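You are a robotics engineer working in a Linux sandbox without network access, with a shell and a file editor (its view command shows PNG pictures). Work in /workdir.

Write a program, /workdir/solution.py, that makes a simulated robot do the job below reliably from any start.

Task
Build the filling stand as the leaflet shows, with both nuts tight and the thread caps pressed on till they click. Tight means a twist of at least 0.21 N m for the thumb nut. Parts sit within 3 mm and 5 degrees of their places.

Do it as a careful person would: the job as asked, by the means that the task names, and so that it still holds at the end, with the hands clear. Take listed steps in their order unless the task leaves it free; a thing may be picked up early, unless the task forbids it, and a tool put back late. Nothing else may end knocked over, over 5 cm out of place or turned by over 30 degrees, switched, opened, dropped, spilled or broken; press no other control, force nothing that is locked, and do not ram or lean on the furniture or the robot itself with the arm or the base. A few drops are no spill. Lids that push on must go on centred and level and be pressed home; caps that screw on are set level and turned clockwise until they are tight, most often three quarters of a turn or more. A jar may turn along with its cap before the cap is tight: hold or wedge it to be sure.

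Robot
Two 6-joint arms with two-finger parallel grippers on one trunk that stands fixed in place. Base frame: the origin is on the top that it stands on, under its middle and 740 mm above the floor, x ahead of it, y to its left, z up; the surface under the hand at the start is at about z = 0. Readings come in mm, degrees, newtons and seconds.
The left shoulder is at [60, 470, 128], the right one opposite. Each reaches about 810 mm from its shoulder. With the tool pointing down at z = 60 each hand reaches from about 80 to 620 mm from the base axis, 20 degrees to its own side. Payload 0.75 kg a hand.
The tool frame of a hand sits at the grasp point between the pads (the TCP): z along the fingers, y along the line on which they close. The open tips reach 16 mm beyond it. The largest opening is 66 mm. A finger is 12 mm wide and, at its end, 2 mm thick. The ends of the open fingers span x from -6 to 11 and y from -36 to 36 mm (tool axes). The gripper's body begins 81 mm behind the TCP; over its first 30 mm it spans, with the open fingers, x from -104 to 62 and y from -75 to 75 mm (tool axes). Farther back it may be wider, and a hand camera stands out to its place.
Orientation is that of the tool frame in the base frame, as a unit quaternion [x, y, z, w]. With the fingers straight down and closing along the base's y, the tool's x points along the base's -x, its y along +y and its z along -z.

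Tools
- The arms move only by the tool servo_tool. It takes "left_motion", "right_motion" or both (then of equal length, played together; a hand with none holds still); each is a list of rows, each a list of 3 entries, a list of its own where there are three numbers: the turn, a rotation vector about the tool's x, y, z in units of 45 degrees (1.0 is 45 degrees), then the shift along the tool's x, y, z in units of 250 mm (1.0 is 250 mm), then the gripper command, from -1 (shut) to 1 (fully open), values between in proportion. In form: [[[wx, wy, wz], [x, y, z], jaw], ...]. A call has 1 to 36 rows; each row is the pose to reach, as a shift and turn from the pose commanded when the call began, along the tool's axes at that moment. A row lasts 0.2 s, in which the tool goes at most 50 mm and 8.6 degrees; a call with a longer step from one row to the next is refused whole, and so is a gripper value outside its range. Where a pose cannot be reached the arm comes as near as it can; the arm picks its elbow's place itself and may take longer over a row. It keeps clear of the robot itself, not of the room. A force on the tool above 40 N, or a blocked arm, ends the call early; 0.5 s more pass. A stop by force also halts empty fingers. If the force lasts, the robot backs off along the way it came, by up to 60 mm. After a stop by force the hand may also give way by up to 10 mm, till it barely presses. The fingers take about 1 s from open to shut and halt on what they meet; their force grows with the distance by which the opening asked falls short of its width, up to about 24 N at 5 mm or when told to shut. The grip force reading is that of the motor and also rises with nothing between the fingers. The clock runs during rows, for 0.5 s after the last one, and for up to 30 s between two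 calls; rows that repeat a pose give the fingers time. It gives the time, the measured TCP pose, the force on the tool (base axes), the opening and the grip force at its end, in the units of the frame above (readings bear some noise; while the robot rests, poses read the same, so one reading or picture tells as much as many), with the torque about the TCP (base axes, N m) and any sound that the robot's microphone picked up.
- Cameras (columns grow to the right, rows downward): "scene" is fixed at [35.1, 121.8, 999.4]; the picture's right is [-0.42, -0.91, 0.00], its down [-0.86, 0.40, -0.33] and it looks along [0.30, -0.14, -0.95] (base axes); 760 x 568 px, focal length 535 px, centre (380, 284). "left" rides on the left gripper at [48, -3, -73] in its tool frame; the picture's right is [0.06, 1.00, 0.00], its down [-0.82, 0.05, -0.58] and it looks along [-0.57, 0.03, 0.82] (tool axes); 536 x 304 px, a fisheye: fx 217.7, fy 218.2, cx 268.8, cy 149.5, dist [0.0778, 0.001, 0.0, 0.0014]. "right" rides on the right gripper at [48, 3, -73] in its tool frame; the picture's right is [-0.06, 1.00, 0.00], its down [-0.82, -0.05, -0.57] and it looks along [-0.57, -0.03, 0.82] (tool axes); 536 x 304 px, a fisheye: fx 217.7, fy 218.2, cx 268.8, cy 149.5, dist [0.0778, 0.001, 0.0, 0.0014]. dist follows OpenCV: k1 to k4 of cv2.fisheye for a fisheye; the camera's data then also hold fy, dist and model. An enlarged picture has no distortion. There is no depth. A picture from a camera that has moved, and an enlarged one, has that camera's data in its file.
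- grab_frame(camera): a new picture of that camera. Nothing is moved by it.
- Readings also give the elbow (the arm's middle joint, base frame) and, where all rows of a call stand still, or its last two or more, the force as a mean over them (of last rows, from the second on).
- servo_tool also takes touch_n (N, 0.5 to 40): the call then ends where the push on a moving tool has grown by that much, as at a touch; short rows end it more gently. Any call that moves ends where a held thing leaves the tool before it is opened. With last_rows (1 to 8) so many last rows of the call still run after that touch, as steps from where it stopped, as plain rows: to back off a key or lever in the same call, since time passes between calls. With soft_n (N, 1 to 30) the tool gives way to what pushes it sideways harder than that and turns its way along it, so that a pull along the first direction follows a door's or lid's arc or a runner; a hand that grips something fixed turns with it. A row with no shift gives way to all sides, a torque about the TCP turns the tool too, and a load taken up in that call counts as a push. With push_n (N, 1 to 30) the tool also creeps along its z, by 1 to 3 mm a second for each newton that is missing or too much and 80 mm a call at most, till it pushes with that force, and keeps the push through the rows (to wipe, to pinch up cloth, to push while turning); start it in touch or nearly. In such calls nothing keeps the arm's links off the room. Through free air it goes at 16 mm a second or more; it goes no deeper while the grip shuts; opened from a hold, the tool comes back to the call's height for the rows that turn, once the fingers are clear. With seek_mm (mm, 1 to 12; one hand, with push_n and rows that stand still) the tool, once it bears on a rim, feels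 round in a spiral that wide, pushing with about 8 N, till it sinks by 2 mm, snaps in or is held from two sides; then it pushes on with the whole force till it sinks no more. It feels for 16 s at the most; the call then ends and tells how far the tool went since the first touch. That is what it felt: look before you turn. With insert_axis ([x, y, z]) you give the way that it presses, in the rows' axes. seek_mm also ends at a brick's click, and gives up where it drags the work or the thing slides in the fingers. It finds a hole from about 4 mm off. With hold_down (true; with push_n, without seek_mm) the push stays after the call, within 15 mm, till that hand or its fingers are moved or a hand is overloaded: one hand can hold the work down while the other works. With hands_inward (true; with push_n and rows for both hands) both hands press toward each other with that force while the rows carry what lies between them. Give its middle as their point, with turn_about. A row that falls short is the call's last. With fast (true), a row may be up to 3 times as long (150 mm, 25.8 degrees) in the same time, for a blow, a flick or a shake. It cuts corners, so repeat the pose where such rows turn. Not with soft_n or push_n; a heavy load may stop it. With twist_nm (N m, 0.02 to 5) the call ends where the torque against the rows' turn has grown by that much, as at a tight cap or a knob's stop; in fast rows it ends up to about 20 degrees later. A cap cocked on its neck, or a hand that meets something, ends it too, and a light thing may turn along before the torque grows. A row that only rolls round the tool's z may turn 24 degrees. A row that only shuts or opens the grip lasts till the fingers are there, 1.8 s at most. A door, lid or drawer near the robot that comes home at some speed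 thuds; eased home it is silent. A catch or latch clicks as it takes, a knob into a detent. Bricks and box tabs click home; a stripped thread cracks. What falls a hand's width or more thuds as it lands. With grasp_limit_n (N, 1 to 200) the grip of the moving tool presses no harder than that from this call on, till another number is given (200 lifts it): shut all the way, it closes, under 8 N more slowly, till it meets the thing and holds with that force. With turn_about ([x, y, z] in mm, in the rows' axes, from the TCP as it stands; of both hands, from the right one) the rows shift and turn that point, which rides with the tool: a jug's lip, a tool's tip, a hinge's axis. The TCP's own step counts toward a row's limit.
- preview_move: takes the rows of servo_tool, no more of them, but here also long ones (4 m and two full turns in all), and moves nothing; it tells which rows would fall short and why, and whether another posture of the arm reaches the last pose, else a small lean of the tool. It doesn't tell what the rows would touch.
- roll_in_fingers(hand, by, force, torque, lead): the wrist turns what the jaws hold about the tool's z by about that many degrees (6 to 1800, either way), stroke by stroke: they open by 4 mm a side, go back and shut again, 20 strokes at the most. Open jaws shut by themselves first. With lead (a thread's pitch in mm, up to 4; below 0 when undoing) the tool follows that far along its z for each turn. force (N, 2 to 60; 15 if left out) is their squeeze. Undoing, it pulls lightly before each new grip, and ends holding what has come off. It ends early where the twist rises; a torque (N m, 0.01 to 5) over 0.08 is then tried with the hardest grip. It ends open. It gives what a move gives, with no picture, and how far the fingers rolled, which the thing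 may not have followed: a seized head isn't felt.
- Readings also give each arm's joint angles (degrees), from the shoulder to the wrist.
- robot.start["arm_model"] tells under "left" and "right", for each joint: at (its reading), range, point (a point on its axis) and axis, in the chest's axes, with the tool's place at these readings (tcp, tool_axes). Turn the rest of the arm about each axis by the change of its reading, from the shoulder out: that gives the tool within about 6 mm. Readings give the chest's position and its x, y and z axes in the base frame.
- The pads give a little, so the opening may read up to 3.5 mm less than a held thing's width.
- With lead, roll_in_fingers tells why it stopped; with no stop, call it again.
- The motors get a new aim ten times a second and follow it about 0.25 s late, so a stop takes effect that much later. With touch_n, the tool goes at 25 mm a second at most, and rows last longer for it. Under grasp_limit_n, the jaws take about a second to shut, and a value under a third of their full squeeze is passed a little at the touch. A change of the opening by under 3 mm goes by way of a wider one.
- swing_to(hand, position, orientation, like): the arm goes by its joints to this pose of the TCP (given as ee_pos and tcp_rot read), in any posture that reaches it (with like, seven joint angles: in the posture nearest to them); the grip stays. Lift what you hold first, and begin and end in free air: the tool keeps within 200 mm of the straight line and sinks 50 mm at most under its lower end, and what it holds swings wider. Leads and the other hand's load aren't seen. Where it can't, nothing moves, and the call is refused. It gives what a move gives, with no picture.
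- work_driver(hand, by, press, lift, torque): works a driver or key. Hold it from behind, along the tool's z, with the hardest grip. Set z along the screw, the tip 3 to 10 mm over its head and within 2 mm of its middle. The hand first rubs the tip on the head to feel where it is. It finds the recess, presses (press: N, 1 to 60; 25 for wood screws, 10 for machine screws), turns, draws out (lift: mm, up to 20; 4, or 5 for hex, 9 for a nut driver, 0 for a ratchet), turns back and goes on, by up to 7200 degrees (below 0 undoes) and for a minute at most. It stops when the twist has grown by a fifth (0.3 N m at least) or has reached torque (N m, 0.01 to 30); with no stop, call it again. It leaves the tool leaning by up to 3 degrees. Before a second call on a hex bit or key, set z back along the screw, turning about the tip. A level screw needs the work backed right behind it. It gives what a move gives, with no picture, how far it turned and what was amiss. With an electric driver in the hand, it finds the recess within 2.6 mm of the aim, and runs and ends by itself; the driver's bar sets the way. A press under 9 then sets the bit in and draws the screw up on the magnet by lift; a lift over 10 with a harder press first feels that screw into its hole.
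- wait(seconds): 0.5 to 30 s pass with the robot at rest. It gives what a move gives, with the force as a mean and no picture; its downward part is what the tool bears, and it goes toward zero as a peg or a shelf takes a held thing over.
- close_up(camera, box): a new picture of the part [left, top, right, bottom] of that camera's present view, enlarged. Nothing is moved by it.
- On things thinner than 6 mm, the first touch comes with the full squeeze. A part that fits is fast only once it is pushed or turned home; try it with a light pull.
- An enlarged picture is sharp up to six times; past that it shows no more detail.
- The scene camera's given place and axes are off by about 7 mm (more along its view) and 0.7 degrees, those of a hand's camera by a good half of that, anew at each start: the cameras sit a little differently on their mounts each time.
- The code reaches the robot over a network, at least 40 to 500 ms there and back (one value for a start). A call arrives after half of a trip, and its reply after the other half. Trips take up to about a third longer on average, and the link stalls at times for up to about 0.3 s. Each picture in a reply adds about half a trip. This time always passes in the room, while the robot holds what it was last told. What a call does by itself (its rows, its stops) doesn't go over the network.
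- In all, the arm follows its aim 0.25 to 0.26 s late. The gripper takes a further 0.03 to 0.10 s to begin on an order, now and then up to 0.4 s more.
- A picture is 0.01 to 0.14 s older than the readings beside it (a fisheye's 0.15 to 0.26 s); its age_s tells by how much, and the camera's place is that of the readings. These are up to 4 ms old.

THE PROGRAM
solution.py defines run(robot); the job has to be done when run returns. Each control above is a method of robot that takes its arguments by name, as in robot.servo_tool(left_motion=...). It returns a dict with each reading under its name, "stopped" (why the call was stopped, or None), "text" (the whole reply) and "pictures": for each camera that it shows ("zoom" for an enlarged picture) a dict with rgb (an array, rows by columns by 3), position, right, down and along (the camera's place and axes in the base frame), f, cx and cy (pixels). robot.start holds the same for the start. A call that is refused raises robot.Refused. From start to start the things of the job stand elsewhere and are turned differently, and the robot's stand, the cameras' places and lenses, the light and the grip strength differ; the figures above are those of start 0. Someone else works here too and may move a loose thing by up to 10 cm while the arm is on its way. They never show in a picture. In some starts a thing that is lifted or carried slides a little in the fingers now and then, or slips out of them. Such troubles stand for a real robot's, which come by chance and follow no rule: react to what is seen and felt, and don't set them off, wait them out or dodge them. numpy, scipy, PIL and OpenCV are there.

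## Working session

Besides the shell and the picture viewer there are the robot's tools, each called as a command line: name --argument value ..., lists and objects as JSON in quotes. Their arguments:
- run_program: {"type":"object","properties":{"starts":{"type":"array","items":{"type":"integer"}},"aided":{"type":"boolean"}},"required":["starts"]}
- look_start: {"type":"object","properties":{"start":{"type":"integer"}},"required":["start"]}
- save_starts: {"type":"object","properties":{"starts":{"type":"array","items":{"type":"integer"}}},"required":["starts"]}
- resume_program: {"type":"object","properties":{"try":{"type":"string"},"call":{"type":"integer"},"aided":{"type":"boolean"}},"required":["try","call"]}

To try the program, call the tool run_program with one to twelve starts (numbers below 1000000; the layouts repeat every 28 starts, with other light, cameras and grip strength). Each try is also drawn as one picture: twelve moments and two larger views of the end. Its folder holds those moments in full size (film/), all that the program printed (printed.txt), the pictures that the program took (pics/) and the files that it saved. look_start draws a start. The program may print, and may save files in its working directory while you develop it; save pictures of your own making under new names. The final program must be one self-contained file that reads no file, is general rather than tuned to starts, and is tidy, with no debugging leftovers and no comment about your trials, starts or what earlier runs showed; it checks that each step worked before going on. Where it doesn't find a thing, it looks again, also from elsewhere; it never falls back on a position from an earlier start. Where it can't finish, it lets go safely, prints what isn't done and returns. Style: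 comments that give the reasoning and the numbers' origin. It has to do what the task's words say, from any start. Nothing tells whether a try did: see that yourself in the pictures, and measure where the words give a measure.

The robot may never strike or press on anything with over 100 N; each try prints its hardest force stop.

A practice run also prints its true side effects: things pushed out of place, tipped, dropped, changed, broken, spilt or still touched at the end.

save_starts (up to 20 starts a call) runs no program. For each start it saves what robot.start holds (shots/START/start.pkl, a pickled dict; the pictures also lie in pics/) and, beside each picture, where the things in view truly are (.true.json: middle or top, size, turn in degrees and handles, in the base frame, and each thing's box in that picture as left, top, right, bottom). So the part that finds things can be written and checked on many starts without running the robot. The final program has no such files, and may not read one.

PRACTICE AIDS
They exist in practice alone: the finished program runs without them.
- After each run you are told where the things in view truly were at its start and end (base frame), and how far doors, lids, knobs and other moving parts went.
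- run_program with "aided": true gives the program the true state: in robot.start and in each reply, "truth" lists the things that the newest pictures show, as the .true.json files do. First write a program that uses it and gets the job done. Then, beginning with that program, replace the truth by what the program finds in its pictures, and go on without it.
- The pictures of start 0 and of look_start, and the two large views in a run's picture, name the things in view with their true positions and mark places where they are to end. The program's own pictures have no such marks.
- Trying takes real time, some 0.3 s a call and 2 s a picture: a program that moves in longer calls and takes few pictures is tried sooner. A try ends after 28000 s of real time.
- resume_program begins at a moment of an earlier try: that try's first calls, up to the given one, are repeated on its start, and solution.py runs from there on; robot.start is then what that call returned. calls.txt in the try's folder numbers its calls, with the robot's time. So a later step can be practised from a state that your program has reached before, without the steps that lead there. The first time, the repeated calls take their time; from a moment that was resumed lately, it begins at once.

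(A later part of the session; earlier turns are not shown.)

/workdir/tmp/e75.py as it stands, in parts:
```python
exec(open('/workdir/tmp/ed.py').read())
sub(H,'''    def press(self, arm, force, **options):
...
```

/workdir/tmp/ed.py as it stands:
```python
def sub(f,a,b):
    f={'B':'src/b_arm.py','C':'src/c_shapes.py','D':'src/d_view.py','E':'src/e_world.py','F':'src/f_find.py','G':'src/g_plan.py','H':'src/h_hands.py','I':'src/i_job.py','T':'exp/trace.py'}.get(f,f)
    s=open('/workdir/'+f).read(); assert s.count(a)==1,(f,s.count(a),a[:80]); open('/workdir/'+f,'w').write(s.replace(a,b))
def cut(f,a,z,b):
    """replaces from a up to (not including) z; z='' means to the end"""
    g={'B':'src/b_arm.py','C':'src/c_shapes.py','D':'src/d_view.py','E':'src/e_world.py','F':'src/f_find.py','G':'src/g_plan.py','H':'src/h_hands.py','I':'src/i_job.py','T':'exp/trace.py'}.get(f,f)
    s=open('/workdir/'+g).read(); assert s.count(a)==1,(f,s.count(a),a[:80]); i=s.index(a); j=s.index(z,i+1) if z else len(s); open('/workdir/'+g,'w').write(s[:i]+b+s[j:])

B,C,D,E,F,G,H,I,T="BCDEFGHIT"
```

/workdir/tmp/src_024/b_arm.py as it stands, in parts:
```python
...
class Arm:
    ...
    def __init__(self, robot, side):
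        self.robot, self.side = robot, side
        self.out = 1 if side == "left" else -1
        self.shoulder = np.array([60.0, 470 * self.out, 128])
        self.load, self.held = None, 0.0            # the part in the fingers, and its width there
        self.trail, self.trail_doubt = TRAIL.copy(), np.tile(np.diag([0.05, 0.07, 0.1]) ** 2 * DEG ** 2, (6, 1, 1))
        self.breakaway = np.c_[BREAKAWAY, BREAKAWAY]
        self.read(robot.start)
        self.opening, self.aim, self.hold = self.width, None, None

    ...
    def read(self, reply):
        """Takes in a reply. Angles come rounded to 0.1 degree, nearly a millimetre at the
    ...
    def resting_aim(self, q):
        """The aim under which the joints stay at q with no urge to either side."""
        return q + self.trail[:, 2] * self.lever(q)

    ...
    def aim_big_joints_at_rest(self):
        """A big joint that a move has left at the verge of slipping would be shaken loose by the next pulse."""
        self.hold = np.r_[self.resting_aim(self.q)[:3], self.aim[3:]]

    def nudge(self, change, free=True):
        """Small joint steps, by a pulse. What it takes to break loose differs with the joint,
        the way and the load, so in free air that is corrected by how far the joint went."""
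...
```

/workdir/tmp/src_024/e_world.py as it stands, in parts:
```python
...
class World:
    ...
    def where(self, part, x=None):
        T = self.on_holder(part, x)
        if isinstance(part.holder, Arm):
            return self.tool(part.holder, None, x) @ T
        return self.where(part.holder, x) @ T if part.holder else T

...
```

```bash
cd /workdir; cat src/i_job.py
```

```text
# ----------------------------------------------------------------------------------------- job

STEPS = ("tray", "bottle", "spacer", "rail", "nut", "cap", "funnel", "strainer", "lid")      # as on the leaflet
FLAT = ("base", "tray", "rail")
# Where the hands look from: x, y, z of the TCP, then heading, lean and roll. Each spot of the
# table shows from three sides or more, and the fingers pass over the finished stand.
LOOKOUTS = {
    "right": [(230, -300, 330, 35, 10, 0), (340, -230, 320, 125, 0, 0), (290, -110, 310, 70, 25, 0),
              (300, -220, 360, 20, 5, -20), (340, -270, 320, -50, 0, 0), (400, -400, 320, 10, 10, 0),
              (210, -400, 320, -60, 0, 0), (200, -240, 310, 165, 0, 0)],
    "left": [(340, 220, 320, -20, 5, 0), (420, 230, 320, 0, 15, 0), (290, 110, 310, -70, 20, 0),
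             (230, 140, 350, -25, 10, -15), (210, 210, 320, -150, 0, 0)]}
MOVED = spread(45, 0, 0, 9)         # by someone else
NUT_HOME = SHOULDER + 50 + 8        # on the post's shoulder stand the spacer and the rail


class Job:
    """Finds the things and goes through the leaflet's steps."""

    def __init__(self, robot):
        self.robot, self.hands = robot, Hands(robot)
        self.world, self.arms = self.hands.world, self.hands.arms
        self.base, self.tray, self.rail, self.leaflet = map(self.world.add, (*FLAT, "leaflet"))
        for kind, (count, *_) in LOOSE.items():
            for _ in range(count):
                self.world.add(kind)
        self.hues, self.surveys, self.plan = None, 0, None

    def all(self, kind):
        return [part for part in self.world.parts if part.kind == kind]

    def pictures(self):
        """The table from the scene camera, whole and in six tiles, and from the free hands.
        Every survey looks from somewhat other places than the one before."""
        hands = self.hands
        for arm in self.arms:
            hands.park(arm)
        scene = [self.world.view(self.robot.grab_frame(camera="scene")["pictures"]["scene"])]
        for x, y in itertools.product((190, 510), (-410, -115, 180)):
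            scene.append(hands.overlook(np.array(list(itertools.product((x - 150, x + 150), (y - 140, y + 140), (0, 60)))), 0))
        close, aside = [], np.sin(2.0 * self.surveys)
        for arm in self.arms:
            for x, y, z, heading, lean, roll in () if arm.load else LOOKOUTS[arm.side]:
                with contextlib.suppress(Trouble):
                    arm.opening = WIDEST
                    axes = pointing_down((heading + 20 * aside) * DEG, lean * DEG, roll * DEG)
                    hands.travel(arm, pose([x - 30 * abs(aside), y, z], axes))
                    close.append(hands.snap(arm, [110, 0, 426, 130]))
        self.surveys += 1
        return scene, close

    def recheck(self, views, parts):
        """Loses the parts that no longer show where they were; gives those that had been seated."""
        seated = []
        for part in parts:
            if part in self.world.placed() and not isinstance(part.holder, Arm) and not (part.seated and part.sure):
                T, holder, part.T = self.world.on_holder(part), part.holder, None
                doubt = MISSED / 2 if holder else doubt_on_table(part, T)
                if not holder and T[2, 2] > 0.9 and not part.shape.boxes:
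                    T = pose(T[:3, 3] * [1, 1, 0])      # or the errors of one survey after another would add up
                if not try_poses(self.world, views, part, [T] + [part.seat] * bool(holder and not part.seated), doubt, holder):
                    seated += [(part, T, holder)] if part.seated else []
                elif holder and not part.seated:
                    self.hands.judge(part)
            part.sure = True
        return seated

    def calibrate(self, scene, close):
        """Base, tray and rail have long sharp edges. Fitting them in all pictures tells the errors
        of the cameras and arms. Pictures that show most go first, and misfits get further turns."""
        world = self.world
        flat = [part for part in world.placed() if part.kind in FLAT and not isinstance(part.holder, Arm)]
        views = pending = scene + sorted(close, key=lambda view: -sum(map(len, world.edges(view, flat, world.x))))
        for _ in range(3):
            pending = [view for view in pending if (world.fit(view, flat, 0.4) < 0.4).any()]
        if self.surveys == 1:
            world.P *= 4            # the first fits were made about a poor guess, so they count for less
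            for view in views:
                world.fit(view, flat, 0.4)

    def survey(self):
        """Looks at the whole table: checks what is known, and searches for what isn't."""
        world, (scene, close) = self.world, self.pictures()
        views = scene[1:] + close
        flat = [self.base, self.tray, self.rail]
        were = {part: world.where(part)[:2, 3] for part in flat if part in world.placed()}
        built = self.tray.holder is self.base
        for doubt in (MOVED / 3, MOVED) * built:
            world.refit(scene[0], [part for part in world.stand() if not part.shape.clear], doubt, 0)
        seated = self.recheck(scene, flat[built:])
        self.base.sure = True
        for part in flat:
            if part.T is None:
                # A thing that was seen before has been moved by 100 mm at the most.
                region = were[part][:, None] + [-130, 130] if part in were else ((180, 620), (-320, 100))
                doubt = spread(10, 0.5 if part is self.rail else 0.1, 0.05, 2)
                if world.clutter:                       # the cameras are calibrated, so all pictures can speak
                    try_poses(world, views, part, list(flat_poses(world, views, part.kind, region, 90)), doubt)
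                elif (T := next(flat_poses(world, scene[:1], part.kind, region, 24 if self.surveys == 1 else 90), None)) is not None:
                    world.put(part, T, doubt)
        if self.base.T is None:
            raise Trouble("the base is not to be seen")
        self.calibrate(scene, close)
        if self.leaflet.T is None:
            for T in flat_poses(world, scene[:1] + close[:3], "leaflet", self.base.T[:2, 3:] + [[180, 330], [-140, 140]], 24):
                world.put(self.leaflet, T, spread(3, 1, 1, 1))
                world.fit(scene[0], [self.leaflet])
        seated += self.recheck(views, [part for part in world.parts if part.kind in LOOSE])
        for kind in LOOSE:
            find_loose(world, views, kind)
        # A round part that drops mostly lands in a pose that the plain search covers; a long one often tilts.
        for part in world.parts:
            if part.fell is not None and not part.shape.clear and (part.T is None or part.shape.boxes):
                find_fallen(world, views, part)
        # A part that was felt to be down in its seat, and is nowhere else, is merely hidden there.
        for part, T, holder in seated:
            part.seated = part.T is None
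            if part.seated:
                world.put(part, T, MISSED / 4, holder)
        if self.hues is None and self.leaflet.T is not None:
            self.hues = colours_on_leaflet(world, views, self.leaflet)
        world.clutter = Clutter(world, views)

    def by_colour(self, kind):
        """Funnels or lids in the order of the leaflet's colours, from left to right."""
        parts = sorted(self.all(kind), key=lambda part: part.hue)
        return [parts[rank] for rank in np.argsort(np.argsort(self.hues))]

    def seats(self, kind):
        """Where the parts of a step go. The heights are those at which the parts come to rest."""
        at = lambda x, z: pose([x, 0, z])
        if kind in ("funnel", "lid"):
            holders = [self.rail] * 3 if kind == "funnel" else self.by_colour("funnel")
            places = [at(x, -23) for x in POCKETS] if kind == "funnel" else [at(0, 71.5)] * 3
            return [Seat(holder, T, [part]) for holder, T, part in zip(holders, places, self.by_colour(kind))]
        places = {"tray": [(self.base, at(0, PLATE))], "bottle": [(self.tray, at(x, 4)) for x in POCKETS],
                  "spacer": [(self.base, at(x, SHOULDER)) for x in POSTS], "rail": [(self.base, at(0, SHOULDER + 50))],
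                  "nut": [(self.base, at(x, NUT_HOME + RUN_DOWN)) for x in POSTS],
                  "cap": [(self.base, at(x, STUD_TOP - 10)) for x in POSTS],
                  "strainer": [(funnel, at(0, 58)) for funnel in self.all("funnel")]}[kind]
        return [Seat(holder, T, self.all(kind)) for holder, T in places]

    def advance(self, kind):
        """Does the next thing that this step needs; tells whether the step is complete."""
        world, hands = self.world, self.hands
        needed = [self.base, self.leaflet] + self.all(kind)
        if not all(part.sure for part in world.parts) or any(part.T is None for part in needed) or (kind == "funnel" and not self.hues):
            self.survey()
            if missing := [part.kind for part in needed if part.T is None]:
                raise Trouble(f"a {missing[0]} is not to be seen")
            return False
        if self.plan and self.plan.arm.load:
            # What would not go in gets one more go, then is set down to be taken anew.
            plan, self.plan = self.plan, self.set_down(self.plan)
            hands.place(plan)
            return False
        for nut in self.all("nut"):
            if nut.seated and not nut.fast:
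                hands.tighten(nut, NUT_HOME)
                return False
        seats = [seat for seat in self.seats(kind) if not any(p.seated and p is occupant(world, seat) for p in seat.takers)]
        if seats:
            self.plan = choose(world, seats)
            hands.pick(self.plan)
            hands.place(self.plan)
        return not seats

    def set_down(self, plan):
        """The plan with the part's old place for a seat, or else the nearest free spot of the table."""
        world, part = self.world, plan.part
        spots = [] if part.shape.boxes else free_spots(world, part, world.where(part)[None, :3, 3], 12)
        if world.vacant(carry(part.origin, part.shape.skin)).all():
            spots.insert(0, Seat(None, part.origin, [part]))
        costs = [Grasps(world, plan.arm, part, spot.T, None, False).costs[plan.grip] for spot in spots]
        merits = [max(cost.min(), 2 * RELAY) for cost in costs]
        if not np.isfinite(merits).any():
            return plan
        return plan._replace(seat=spots[np.argmin(merits)], place_spin=costs[np.argmin(merits)].argmin())

    def draw_back(self):
        """After a trouble, any hand that is low goes straight up."""
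        for arm in self.arms:
            with contextlib.suppress(Trouble):
                if not arm.load and arm.opening < 1:
                    arm.grip(min(arm.width + 14, WIDEST))
                if self.world.tool(arm)[2, 3] < 290:
                    self.hands.lift(arm, min(310 - self.world.tool(arm)[2, 3], 60 if self.surveys else 200))

    def step(self, kind):
        """Works at a step until it is complete. If the same trouble comes twice running, the model
        may be wrong, so the table is surveyed again; after five times it is given up."""
        troubles = []
        for _ in range(26):
            try:
                if self.advance(kind):
                    return True
            except Exception as trouble:        # whatever it is, the hands must not be left in the work
                print(f"{kind}: {trouble}")
                troubles.append(str(trouble))
                self.draw_back()
                if troubles[-5:] == troubles[-1:] * 5:
                    break
                self.base.sure &= troubles[-2:] != troubles[-1:] * 2
        return False

    def lids_are_on(self):
        """A last look from above, since a hand may have knocked one lid while it set the next."""
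        with contextlib.suppress(Trouble):
            for arm in self.arms:
                self.hands.park(arm)
            for lid in self.all("lid"):
                view = self.hands.overlook(carry(self.world.where(lid), lid.shape.skin), 25)
                lid.sure = self.world.refit(view, [lid], MISSED / 4, SEEN) >= SEEN
        return self.step("lid")

    def build(self):
        for arm in self.arms:
            arm.regain_aim()
        self.draw_back()
        undone = list(itertools.dropwhile(self.step, STEPS))
        if not undone and not self.lids_are_on():
            undone = ["lid"]
        for arm in self.arms:
            with contextlib.suppress(Trouble):
                if arm.load:
                    self.hands.place(self.set_down(self.plan))
                self.hands.park(arm)
        print("Not done: " + ", ".join(undone) if undone else "The filling stand is built.")


def run(robot):
    Job(robot).build()
```

```bash
cd /workdir; export OMP_NUM_THREADS=1; cat tmp/t69.py; python3 tmp/t69.py 015_start0 531 538 575 left; cat tmp/t68.py; ls runs | tail -50
```

```text
exec(open('/workdir/exp/off.py').read())
run,state,a,b,side=sys.argv[1:6]; run='runs/'+run; C=calls(run)
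st=[s for s in sorted(os.listdir(run+'/states')) if int(s[:4])<=int(state)][-1]
J=load_job(f'{run}/states/{st}',Fake(C[0][2])); W=J.world; arm=J.arms[side=='left']; q0=None
for i in range(int(a),int(b)):
    n,k,r,t=C[i]
    if not isinstance(r,dict) or side+'_joint angles' not in r: continue
    arm.read(r); T=W.tool(arm)
    if q0 is None: q0=arm.q; print('q',q0/DEG,'friction',arm.friction(q0)/DEG,'other',J.arms[side!='left'].friction(q0)/DEG); print(arm.jacobian(q0,PAD)[:,:3].T*DEG)
    print(i,n[:5],carry(T,PAD[None])[0].round(1),((arm.q-q0)/DEG).round(2),r[side+'_contact_force'],{x:k[x] for x in k if x in('push_n','seek_mm')} or '',r.get('heard') or '')
q [-79.04   7.99 110.89  -3.34  51.6   27.78] friction [0.18 0.91 0.37 0.18 0.2  0.19] other [0.2  0.91 0.44 0.2  0.19 0.23]
[[ 6.81 -0.21 -1.17  2.84 -0.82  0.05]
 [ 1.17  1.1   6.05  0.62  3.54 -0.01]
 [-0.   -6.91 -5.15 -0.13 -0.56  0.  ]]
538 servo [132.1  82.   64.9] [0. 0. 0. 0. 0. 0.] [0.2, 1.2, -3.2]  
539 servo [296.   15.6 238.3] [ 14.74  18.18 -61.53   6.75  42.95 -36.19] [7.5, -16.3, 9.4]  
541 servo [297.   15.6 229.7] [ 14.75  17.5  -58.7    6.95  40.59 -36.22] [6.4, -13.6, 7.0]  
542 servo [296.5  17.2 229.4] [ 14.74  16.72 -57.35   7.06  39.71 -36.19] [6.6, -15.3, 8.3]  
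543 servo [296.8  15.8 227.3] [ 14.78  16.39 -56.34   6.87  38.45 -36.19] [7.8, -15.7, 8.6]  
544 servo [296.5  16.  224.8] [ 14.78  15.93 -55.08   6.84  37.4  -36.21] [8.6, -19.1, 9.6]  
545 servo [297.   16.3 228.7] [ 14.78  15.01 -54.22   6.98  36.36 -36.19] [3.4, -7.6, 1.0]  
546 servo [296.6  16.9 227.7] [ 14.78  14.53 -53.22   6.94  35.57 -36.21] [7.5, -14.1, 7.0]  
547 servo [296.5  16.7 228.7] [ 14.76  13.84 -52.22   6.95  34.46 -36.21] [8.1, -15.6, 7.7]  
548 servo [296.2  17.2 229.3] [ 14.75  13.11 -51.08   6.94  33.39 -36.28] [4.3, -8.6, 2.4]  
549 servo [296.2  16.9 227.6] [ 14.75  12.71 -50.07   6.93  32.33 -36.3 ] [8.5, -16.9, 8.2]  
550 servo [296.   17.7 229.7] [ 14.75  11.91 -49.09   6.96  31.4  -36.29] [7.6, -13.8, 7.2]  
551 servo [296.1  17.4 228.7] [ 14.76  11.28 -47.8    6.94  29.99 -36.29] [1.9, -3.1, -1.4]  
552 servo [295.8  16.9 230.8] [ 14.7   10.58 -46.97   6.96  28.87 -36.48] [6.9, -12.2, 7.1]  
553 servo [296.4  17.  230.9] [ 14.68  10.14 -46.19   7.17  27.98 -36.48] [4.0, -10.7, 5.9]  
554 servo [295.8  17.  230.4] [ 14.68   9.72 -45.39   7.02  27.18 -36.31] [6.4, -11.3, 5.0]  
555 servo [296.2  17.8 230.8] [ 14.68   9.12 -44.43   7.24  26.24 -36.3 ] [7.2, -13.7, 7.1]  
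556 servo [295.7  17.4 230.1] [ 14.59   8.71 -43.59   7.29  25.28 -36.4 ] [7.2, -13.3, 6.6]  
557 servo [296.3  17.8 232.5] [ 14.57   8.09 -42.94   7.57  24.47 -36.5 ] [6.5, -13.7, 6.7]  
558 servo [295.6  18.7 229.5] [ 14.56   8.18 -42.61   7.48  24.54 -36.48] [0.2, 1.1, -1.7]  
559 servo [295.1  19.5 227.5] [ 14.57   8.2  -42.32   7.46  24.56 -36.49] [-0.5, 0.3, -2.6]  
560 servo [295.2  19.4 227.3] [ 14.56   8.2  -42.28   7.46  24.5  -36.5 ] [1.3, -2.8, 3.5]  
561 servo [295.4  18.8 227.3] [ 14.56   8.21 -42.27   7.45  24.31 -36.5 ] [-1.1, 2.1, -1.4]  
562 servo [295.7  18.5 227.1] [ 14.54   8.24 -42.26   7.55  24.19 -36.47] [2.7, -5.3, 4.5]  
563 servo [297.3  15.7 237.7] [ 14.81  17.93 -60.97   6.92  42.31 -36.21] [6.8, -13.3, 8.1]  
566 servo [297.5  17.2 230.9] [ 14.76  16.99 -58.07   7.25  40.22 -37.22] [2.6, -3.7, 1.4]  
567 servo [296.8  16.5 223.1] [ 14.71  17.   -56.61   7.14  39.09 -37.41] [-0.5, 0.8, -6.3]  
568 servo [297.3  17.2 229.2] [ 14.72  15.75 -55.61   7.31  37.9  -37.21] [6.3, -12.1, 6.4]  
569 servo [297.   16.3 228.4] [ 14.68  15.34 -54.71   7.24  36.87 -37.19] [1.6, -3.9, -0.7]  
570 servo [296.9  17.3 227.8] [ 14.72  14.8  -53.72   7.21  36.16 -37.19] [7.6, -17.4, 8.6]  
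571 servo [296.6  16.7 225.7] [ 14.7   14.44 -52.69   7.14  35.07 -37.2 ] [8.4, -19.0, 9.0]  
572 servo [297.   18.1 230.3] [ 14.66  13.12 -51.29   7.51  33.69 -37.21] [6.4, -12.6, 5.5]  
573 servo [296.5  17.  228.3] [ 14.66  12.73 -50.22   7.25  32.46 -37.18] [7.5, -13.7, 6.5]  
574 servo [297.4  17.6 230.2] [ 14.68  12.19 -49.63   7.49  31.77 -37.17] [2.5, -5.7, 2.4]  
import glob,re,collections,numpy as np
S=collections.defaultdict(list)
for f in sorted(glob.glob('runs/01[5-8]_*/trace.txt')+glob.glob('runs/02[1-3]_*/trace.txt')):
    t=open(f).read()
    for blk in re.split(r'(?=^ *\d+ PICK)',t,flags=re.M)[1:]:
        m=re.match(r' *\d+ PICK (\w+) \[.*?\] (\w+) cost (\S+) lean (\d+) to \[(.*?)\]',blk); to=[float(x) for x in m[5].split()]
        if to[2]<10 or m[1] not in('cap','nut','spacer','lid','strainer','funnel'): continue
        blk=blk.split('PLACED')[0]+blk.split('PLACED')[1].split('\n')[0] if 'PLACED' in blk else None
        if not blk: continue
        n=blk.count('held hand'); first=re.search(r'sink \S+ -> \S+ rel \[(.*?)\]',blk)
        rel=[float(x) for x in first[1].split()] if first else [np.nan]*3
        d=np.hypot(to[0]-60,to[1]-(470 if m[2]=='left' else -470))
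        S[m[1],m[2],'far' if d>490 else 'near'].append((n,round(float(np.hypot(*rel[:2])),1),int(m[4]),int(d),'F' if 'fast True' in blk else '',f[5:8]+'_'+f[14:-10]))
for k in sorted(S):
    v=S[k]; print(k,len(v),'goes',collections.Counter(x[0] for x in v).most_common(),'miss %.1f'%np.nanmean([x[1] for x in v]))
    if k[0]=='cap' and k[2]=='far': print('    ',' '.join('%d/%.1f/l%d/%d%s/%s'%x for x in v))
017_start37
017_start38
017_start39
017_start40
017_start41
017_start42
017_start44
017_start45
017_start46
018_start0
018_start1
018_start2
018_start3
018_start4
018_start6
018_start7
018_start8
019_start20
019_start21
019_start22
019_start23
019_start24
019_start25
019_start26
019_start27
019_start33
019_start57
021_start28
021_start30
021_start31
021_start34
021_start36
021_start43
021_start47
021_start49
022_start31
022_start36
022_start47
022_start49
023_start49
024_start133
024_start56
024_start58
024_start59
024_start60
024_start62
024_start64
024_start68
024_start71
024_start75
```

```bash
cd /workdir; export OMP_NUM_THREADS=1; sed -n 500,506p runs/024_start58/calls.txt | cut -c1-300; cat exp/trace.py | head -80; cat build.sh; python3 tmp/t69.py 015_start0 531 575 640 left | cut -c1-120
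```

```text
500 786.0 s servo_tool
501 787.2 s servo_tool
502 788.4 s servo_tool
503 789.6 s servo_tool
504 791.8 s servo_tool
505 796.0 s servo_tool
506 796.1 s close_up


# ---- development only: traces and saved states ----
import os as _os, pickle as _pk, time as _tm, sys as _sys, traceback as _tb, marshal as _ms, types as _ty
np.set_printoptions(precision=2, suppress=True, linewidth=200)
_LOG = open('trace.txt', 'w')
def LOG(*a):
    print('%4d' % COUNT[0], *a, file=_LOG, flush=True)
def overlay(W, v, parts, tag):
    im = cv2.cvtColor(np.uint8(np.clip(cv2.cvtColor(v.lab, cv2.COLOR_Lab2RGB), 0, 1) * 255), cv2.COLOR_RGB2BGR)
    for i, (p, e) in enumerate(zip(parts, W.edges(v, parts, W.x))):
        for u in v.project(carry(W.where(p), e[:, :3])):
            cv2.circle(im, tuple(np.round(u * 8).astype(int).tolist()), 5, (255, 0, 255) if i == 0 else (0, 255, 255), -1, cv2.LINE_AA, 3)
    cv2.imwrite('ov_%04d_%s.jpg' % (COUNT[0], tag), im)
def tw(T):
    t = to_twist(T); return np.r_[t[:3], t[3:] / DEG]
def rel(s, P):
    d = (s.world.where(P.part) - seat_pose(s.world, P.seat))[:3, 3]; y = unit(s.world.tool(P.arm)[:3, 1] * [1, 1, 0])
    return np.array([d @ np.cross(Z, y), d @ y, d[2]]).round(1)
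def wrap(cls, name):
    def deco(g):
        f = getattr(cls, name); setattr(cls, name, lambda s, *a, **k: g(f, s, *a, **k))
    return deco
_LAST = ['']
@wrap(World, 'refit')
def _(f, s, view, parts, doubt, least):
    _os.makedirs('fits', exist_ok=True); stand = parts[0].kind == 'base'
    if _JOB[0] and not _os.path.exists('fits/%04d.pkl' % COUNT[0]):
        with open('fits/%04d.pkl' % COUNT[0], 'wb') as o:
            keep = s.clutter, s.P, view.lab, view.field; s.clutter = view.lab = view.field = None; s.P = np.float32(s.P)
            try: _P(o).dump((s, view, parts, doubt, least))
            except Exception as e: LOG('no dump', repr(e))
            s.clutter, s.P, view.lab, view.field = keep
    before = s.on_holder(parts[0]); r = f(s, view, parts, doubt, least); moved = tw(inv(before) @ s.on_holder(parts[0])).round(1)
    if stand:
        _LAST[0] = 'stand%.0f %s' % (100 * r, moved[[0, 1, 5]] if norm(moved) > 1 else '')
        return r
    LOG('   fit', parts[0].kind, 'held' if isinstance(parts[0].holder, Arm) else 'seated' if parts[0].holder else 'loose', 'hand' if view.arm else 'scene',
        '%s%.0f' % (parts[0].kind[0], 100 * r), 'moved', moved, _LAST[0]); _LAST[0] = ''
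    overlay(s, view, parts + [p for p in s.stand() if parts[0].holder and p is not parts[0]], parts[0].kind + ('' if view.arm else '_scene'))
    return r
@wrap(Hands, 'press')
def _(f, s, arm, force, **k):
    b = rel(s, s.plan); f(s, arm, force, **k); LOG('   press', force, k, b, '->', rel(s, s.plan))
@wrap(Hands, 'settle')
def _(f, s, arm, point, target, *a, **k):
    n = COUNT[0]; m = lambda: carry(s.world.tool(arm), point[None])[0] - target
    b = m()
    try: f(s, arm, point, target, *a, **k)
    finally: LOG('   settle', b.round(1), '->', m().round(1), COUNT[0] - n)
@wrap(Hands, 'sink')
def _(f, s, arm, point, height, *a):
    n = COUNT[0]; m = lambda: carry(s.world.tool(arm), point[None])[0] - height * Z
    b = m(); r = f(s, arm, point, height, *a); P = s.plan
    LOG('   sink %.1f -> %.1f' % (b[2], r), 'rel', rel(s, P), COUNT[0] - n); return r
@wrap(Arm, 'read')
def _(f, s, reply):
    f(s, reply)
    if reply is not s.robot.start and (reply.get('stopped') or reply.get('heard')): LOG('   !!', reply.get('stopped'), reply.get('heard'), 'w', s.width)
@wrap(Arm, 'grip')
def _(f, s, w, **k):
    r = f(s, w, **k)
    if not w: LOG('   grip', s.width)
    return r
@wrap(Hands, 'pick')
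def _(f, s, P):
    g = HANDLING[P.part.kind].grips[P.grip]
    LOG('PICK', P.part.kind, s.world.where(P.part)[:3, 3].round(), P.arm.side, 'cost %.1f lean %.0f' % (P.cost, between(-g[:3, 2], Z) / DEG), 'to', seat_pose(s.world, P.seat)[:3, 3].round()); return f(s, P)
@wrap(Hands, 'place')
def _(f, s, P):
    s.plan = P; f(s, P); LOG('PLACED', P.part.kind, 'seated', P.part.seated, 'sure', P.part.sure, 'fast', P.part.fast, tw(inv(P.seat.T) @ s.world.on_holder(P.part)).round(1))
@wrap(Job, 'survey')
def _(f, s):
    t = _tm.process_time(); old = {p: s.world.where(p) for p in s.world.placed()}; f(s); new = s.world.placed()
    LOG('SURVEY', len(new), 'missing', [p.kind for p in s.world.parts if p not in new], 'cpu %.0f' % (_tm.process_time() - t), np.round(np.array(s.hues or 0) / DEG),
        [(p.kind, tw(s.world.where(p)).round().tolist()) for p in new if old and (p not in old or norm((old[p] - s.world.where(p))[:3, 3]) > 4)])
class _P(_pk.Pickler):
    def persistent_id(s, o):
        if o is _JOB[0].robot: return 'robot'
        if isinstance(o, Shape): return 'shape ' + [k for k, v in SHAPES.items() if v is o][0]
#!/bin/bash
# ./build.sh LIMIT [extra files]: dev build; ./build.sh final: the plain program
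cd /workdir
if [ "$1" = final ]; then cat src/*.py > solution.py; else L=$1; shift; (cat src/*.py "$@"; echo "DOG_LIMIT=$L"; cat exp/dog.py) > solution.py; fi
python3 -m py_compile solution.py && wc -l solution.py
q [-64.38  19.77  61.89   3.99  82.79  -9.39] friction [0.18 1.09 0.38 0.18 0.2  0.19] other [0.2  1.1  0.45 0.2  0.19 0
[[ 7.89  0.77 -1.21  3.27 -1.51  0.04]
 [ 4.05 -1.61  2.51  1.61  3.22  0.03]
 [-0.   -8.86 -6.12  0.24 -0.94  0.  ]]
575 servo [296.5  17.6 230.5] [0. 0. 0. 0. 0. 0.] [5.9, -12.8, 6.0]  
576 servo [296.3  17.9 227.5] [-0.01 -0.4   1.23  0.   -1.08 -0.02] [7.8, -16.4, 7.1]  
577 servo [296.7  17.4 231.9] [-0.03 -1.18  1.81  0.1  -2.11 -0.  ] [1.5, -0.5, -2.0]  
578 servo [296.6  17.3 231. ] [-0.02 -1.26  2.11  0.04 -2.41 -0.  ] [2.9, -4.0, -0.6]  
579 servo [296.5  18.  233.1] [-0.03 -1.83  2.68  0.13 -2.95 -0.01] [4.9, -9.1, 4.0]  
580 servo [295.5  19.5 228.2] [-0.1  -1.8   3.45  0.2  -3.06 -0.02] [5.7, -11.8, 6.1]  
581 servo [295.6  19.4 227.3] [-0.09 -1.71  3.46  0.21 -3.08 -0.01] [1.2, -1.5, 0.6]  
582 servo [295.5  19.3 227.4] [-0.1  -1.67  3.39  0.21 -3.02 -0.02] [-2.4, 1.8, -2.7]  
583 servo [295.5  19.3 227.3] [-0.08 -1.67  3.39  0.14 -3.02 -0.01] [1.0, -2.3, 0.1]  
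584 servo [295.5  19.3 227.3] [-0.08 -1.67  3.39  0.14 -3.02 -0.01] [2.4, -6.2, 4.7]  
585 servo [295.7  18.9 227.3] [-0.07 -1.7   3.48  0.14 -3.22 -0.01] [0.0, 0.6, 0.9]  
586 servo [296.8  17.2 239.4] [  0.12   5.39 -10.99  -0.28  10.51   0.16] [-4.2, 9.2, -8.4]  
589 servo [296.6  15.5 226.4] [ 0.1   5.37 -8.48 -0.5   8.39  0.97] [2.7, -6.6, -0.1]  
590 servo [297.   15.9 226. ] [ 0.11  4.79 -7.39 -0.38  7.38  0.97] [6.0, -12.0, 4.1]  
591 servo [296.8  15.9 227.1] [ 0.09  4.13 -6.46 -0.38  6.43  0.89] [2.1, -3.4, -1.0]  
592 servo [296.3  16.1 227.3] [ 0.01  3.53 -5.47 -0.28  5.52  0.79] [5.4, -10.1, 2.7]  
593 servo [297.   16.7 228.5] [ 0.03  2.81 -4.44 -0.07  4.48  0.77] [7.4, -14.9, 7.6]  
594 servo [297.   16.  228.5] [ 0.03  2.33 -3.59 -0.17  3.42  0.88] [4.1, -7.2, 2.8]  
595 servo [296.6  16.3 228.9] [ 0.01  2.01 -3.13 -0.18  3.06  0.86] [6.5, -12.2, 5.4]  
596 servo [296.5  16.2 230.8] [-0.    1.52 -2.64 -0.2   2.44  0.77] [7.0, -11.7, 6.6]  
597 servo [296.5  16.5 229.4] [-0.02  1.05 -1.58 -0.1   1.47  0.78] [2.3, -4.5, 0.7]  
598 servo [295.8  16.9 230.5] [-0.03  0.37 -0.64 -0.2   0.6   0.85] [0.7, -0.4, -2.3]  
599 servo [296.4  16.9 228. ] [-0.02  0.04  0.42 -0.09 -0.49  0.88] [8.3, -15.5, 7.6]  
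600 servo [296.   16.8 230.8] [-0.03 -0.61  1.03 -0.18 -1.27  0.89] [5.5, -13.8, 7.6]  
601 servo [296.5  16.9 231.4] [-0.04 -1.08  1.73 -0.   -2.09  0.86] [6.5, -11.8, 6.3]  
602 servo [296.5  17.2 232.5] [-0.02 -1.36  2.02 -0.02 -2.4   0.9 ] [3.7, -9.4, 3.8]  
603 servo [295.8  17.4 232.7] [-0.04 -1.74  2.61 -0.11 -2.92  0.89] [3.1, -6.9, 3.7]  
604 servo [296.7  16.9 231.5] [-0.04 -1.92  3.19  0.07 -3.71  0.85] [2.6, -4.8, -0.6]  
605 servo [296.1  16.8 232.9] [-0.04 -2.25  3.51 -0.11 -4.11  0.87] [5.3, -14.6, 6.4]  
606 servo [296.2  17.2 229. ] [-0.06 -2.    3.78  0.01 -4.11  0.89] [0.5, -2.1, 0.1]  
607 servo [296.1  17.7 226.7] [-0.08 -1.89  3.99  0.11 -4.11  0.86] [3.7, -7.0, 2.7]  
608 servo [296.5  17.2 225.5] [-0.08 -1.9   4.27  0.12 -4.52  0.89] [0.4, -2.8, 0.6]  
609 servo [296.6  16.7 222.7] [-0.08 -1.55  4.2   0.12 -4.43  0.88] [1.6, -0.8, -1.6]  
610 servo [296.9  16.6 220.7] [-0.09 -1.34  4.21  0.21 -4.41  0.77] [7.5, -12.9, 8.5]  
611 servo [296.7  16.8 219. ] [-0.14 -1.45  4.72  0.3  -4.81  0.67] [9.0, -16.0, 9.7]  
612 servo [296.7  16.8 219. ] [-0.13 -1.55  4.9   0.27 -5.02  0.67] [9.6, -19.4, 12.7]  
613 servo [296.7  16.8 219. ] [-0.1  -1.57  4.93  0.2  -5.07  0.64] [5.4, -10.3, 6.0]  
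614 servo [296.7  16.8 219. ] [-0.1  -1.69  5.13  0.21 -5.29  0.65] [9.3, -18.0, 12.5]  
615 servo [296.7  16.8 219. ] [-0.11 -1.75  5.23  0.22 -5.39  0.68] [4.4, -5.2, 2.4]  
616 servo [296.7  17.  219.2] [-0.11 -1.69  5.09  0.23 -5.2   0.68] [-0.3, 2.4, -5.0]  
617 servo [296.7  17.  219.4] [-0.13 -1.56  4.83  0.29 -4.92  0.67] [-3.2, 8.5, -8.6]  
618 servo [296.7  16.9 218.9] [-0.13 -1.33  4.52  0.28 -4.59  0.67] [-0.6, 4.4, -0.1]  
619 servo [296.7  16.8 218.9] [-0.11 -1.45  4.72  0.22 -4.82  0.86] [5.6, -10.9, 7.2]  
620 servo [296.7  16.8 219. ] [-0.11 -1.47  4.75  0.22 -4.86  0.86] [8.5, -15.5, 9.5]  
621 servo [296.7  16.8 219. ] [-0.12 -1.49  4.79  0.23 -4.9   0.78] [7.5, -13.0, 8.8]  
622 servo [296.7  16.8 219. ] [-0.12 -1.49  4.79  0.23 -4.9   0.78] [6.9, -11.9, 9.5]  
623 servo [296.6  17.  219.2] [-0.12 -1.49  4.73  0.23 -4.79  0.78] [-0.2, 4.4, -6.6]  
624 servo [296.6  16.8 219. ] [-0.11 -1.39  4.61  0.21 -4.7   0.79] [1.0, -3.3, 3.1]  
625 servo [296.6  16.8 219. ] [-0.11 -1.39  4.61  0.2  -4.7   0.76] [-1.8, 6.0, -1.2]  
626 servo [296.6  16.7 218.8] [-0.12 -1.37  4.61  0.21 -4.71  0.78] [2.5, -2.3, 7.1]  
627 servo [296.7  16.5 219.2] [-0.09 -1.36  4.52  0.14 -4.69  0.77] [-1.9, 2.1, -2.0]  
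628 servo [296.1  18.3 276.8] [ -0.06   1.14 -10.58   0.1    8.01   1.78] [2.5, -4.4, 3.3]  
630 servo [226.9 532.1 319.8] [ 84.89 -52.16  38.09  -2.07  28.96  17.99] [1.6, 1.1, 1.4]  
631 servo [226.6 532.1 319.7] [ 84.6  -52.18  38.13  -1.8   29.01  17.86] [0.5, 1.3, 0.1]  
633 servo [226.5 532.1 319.7] [ 84.61 -52.16  38.12  -1.8   29.06  17.87] [1.1, 1.9, 0.8]  
634 servo [226.4 532.  319.7] [ 84.6  -52.16  38.12  -1.8   29.1   17.86] [0.9, 1.9, 0.7]  
635 servo [226.4 532.  319.7] [ 84.6  -52.16  38.12  -1.8   29.1   17.86] [-0.1, 1.8, 0.4]  
636 servo [226.4 532.  319.7] [ 84.6  -52.16  38.12  -1.8   29.1   17.86] [0.0, 0.4, -0.1]  
637 servo [226.2 532.2 319.5] [ 84.59 -52.18  38.16  -1.73  29.08  17.87] [0.4, 1.0, 0.4]  
638 servo [226.2 532.1 319.5] [ 84.58 -52.18  38.16  -1.74  29.08  17.86] [0.9, 1.7, -0.3]  
639 servo [226.1 532.1 319.5] [ 84.58 -52.19  38.16  -1.74  29.09  17.87] [0.2, 0.9, 0.1]  
```

```bash
cd /workdir; export OMP_NUM_THREADS=1; cat > tmp/e76.py <<'EOF'
exec(open('/workdir/tmp/ed.py').read())
sub(B,'''        """A big joint that a move has left at the verge of slipping would be shaken loose by the next pulse."""
        self.hold = np.r_[self.resting_aim(self.q)[:3], self.aim[3:]]
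''','''        """A big joint that a move has left at the verge of slipping would be shaken loose by the next pulse.
        One that is held already keeps its aim: aimed anew each time, it would creep with any error of the aim."""
        moved = (self.aim != self.hold) & (np.arange(6) < 3)
        self.hold = np.where(moved, self.resting_aim(self.q), self.aim)
''')
sub(B,"self.opening, self.aim, self.hold = self.width, None, None","self.opening, self.aim, self.hold = self.width, None, self.q")
EOF
python3 tmp/e76.py; ./build.sh final; timeout 250 python3 exp/mock.py runs/014_start2 0041_tray | tail -3; cat exp/dog.py; sed -n 80,140p exp/trace.py; ./build.sh 6000 exp/trace.py
```

```text
1946 solution.py
tighten 95 [0.05, 0.05, 0.05, np.float64(0.05), np.float64(0.29), np.float64(0.35), np.float64(0.39), np.float64(0.42)]
The filling stand is built.
564 calls [None, None]


# ---- development only: bounds the real time of a try and logs every call ----
import signal as _signal, time as _time, pickle as _pickle
class _Late(BaseException):
    pass
def _slim(r):
    r = dict(r)
    r['pictures'] = {k: {a: b for a, b in v.items() if a != 'rgb'} for k, v in (r.get('pictures') or {}).items()}
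    return r
class _Guard:
    def __init__(self, robot, limit):
        self.__dict__.update(inner=robot, end=_time.time() + limit, start=robot.start, Refused=robot.Refused, out=open('calls.pkl', 'wb'))
        _pickle.dump(('start', {}, _slim(robot.start), _time.time()), self.out)
    def __getattr__(self, name):
        f = getattr(self.inner, name)
        def call(**k):
            if _time.time() > self.end:
                raise _Late('real-time limit of the development build')
            _signal.alarm(600)
            COUNT[0] += 1
            try:
                r = f(**k)
            except self.Refused as e:
                _pickle.dump((name, k, str(e), _time.time()), self.out); self.out.flush()
                raise
            _pickle.dump((name, k, _slim(r), _time.time()), self.out); self.out.flush()
            return r
        return call
COUNT = [0]
_run = run
def run(robot):
    def late(*a):
        raise _Late('no progress for 600 s')
    _signal.signal(_signal.SIGALRM, late)
    _signal.alarm(600)
    t0 = _time.time()
    try:
        _run(_Guard(robot, DOG_LIMIT))
    except _Late as e:
        print('WATCHDOG', e)
    except Exception as e:
        import traceback
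        open('crash.txt', 'w').write(traceback.format_exc()); print('CRASH', repr(e)[:150])
    finally:
        _signal.alarm(0)
        import resource
        print('real %.0f s, cpu %.0f s, %d calls, %d MB' % (_time.time() - t0, _time.process_time(), COUNT[0], resource.getrusage(0).ru_maxrss / 1000))
        if isinstance(o, Shape): return 'shape ' + [k for k, v in SHAPES.items() if v is o][0]
        if isinstance(o, type) and o.__name__ in ('Arm', 'World', 'Part', 'Hands', 'Job', 'View', 'Errors', 'Seat', 'Plan', 'Clutter', 'Solid'): return 'class ' + o.__name__
    def reducer_override(s, o):
        if type(o).__name__ in ('Errors', 'Seat', 'Plan'): return type(o), tuple(o)
        if type(o).__name__ in ('Arm', 'World', 'Part', 'Hands', 'Job', 'View', 'Clutter', 'Solid'): return object.__new__, (type(o),), o.__dict__
        return NotImplemented
def load_job(path, robot):
    class U(_pk.Unpickler):
        def persistent_load(s, i):
            return robot if i == 'robot' else SHAPES[i[6:]] if i.startswith('shape') else globals()[i[6:]]
    return U(open(path, 'rb')).load()
_JOB = [None]
@wrap(Job, 'advance')
def _(f, s, kind):
    _JOB[0] = s; _os.makedirs('states', exist_ok=True); whole = s.hands.whole; whole.lab = whole.field = None
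    try:
        with open('states/%04d_%s.pkl' % (COUNT[0], kind), 'wb') as o: _P(o).dump(s)
    except Exception as e: LOG('no dump', repr(e))
    try:
        return f(s, kind)
    except Trouble as e:
        LOG('TROUBLE', e); raise
    except Exception as e:
        LOG('EXC', _tb.format_exc()); raise
@wrap(Hands, 'tighten')
def _(f, s, nut, home):
    LOG('TIGHTEN', s.world.where(nut)[:3, 3].round()); f(s, nut, home); LOG('TIGHT')
@wrap(Arm, 'roll')
def _(f, s, to, *a, **k):
    q = s.q[5]; r = f(s, to, *a, **k)
    if k: LOG('   roll %.0f -> %.0f (%.0f) twist %.2f w %.1f elbow %.0f' % (q / DEG, s.q[5] / DEG, to / DEG, s.twist, s.width, s.q[2] / DEG))
    return r
@wrap(Hands, 'wrench')
def _(f, s, arm, last):
    T = []; send = arm.send
    def spy(*a, **k):
        r = send(*a, **k); T.append('%.2f' % arm.twist); return r
    arm.send = spy
    try: r = f(s, arm, last)
    finally: del arm.send
    LOG('   wrench', r, 'to %.0f w %.1f' % (arm.q[5] / DEG, arm.width), *T); return r
2115 solution.py
```

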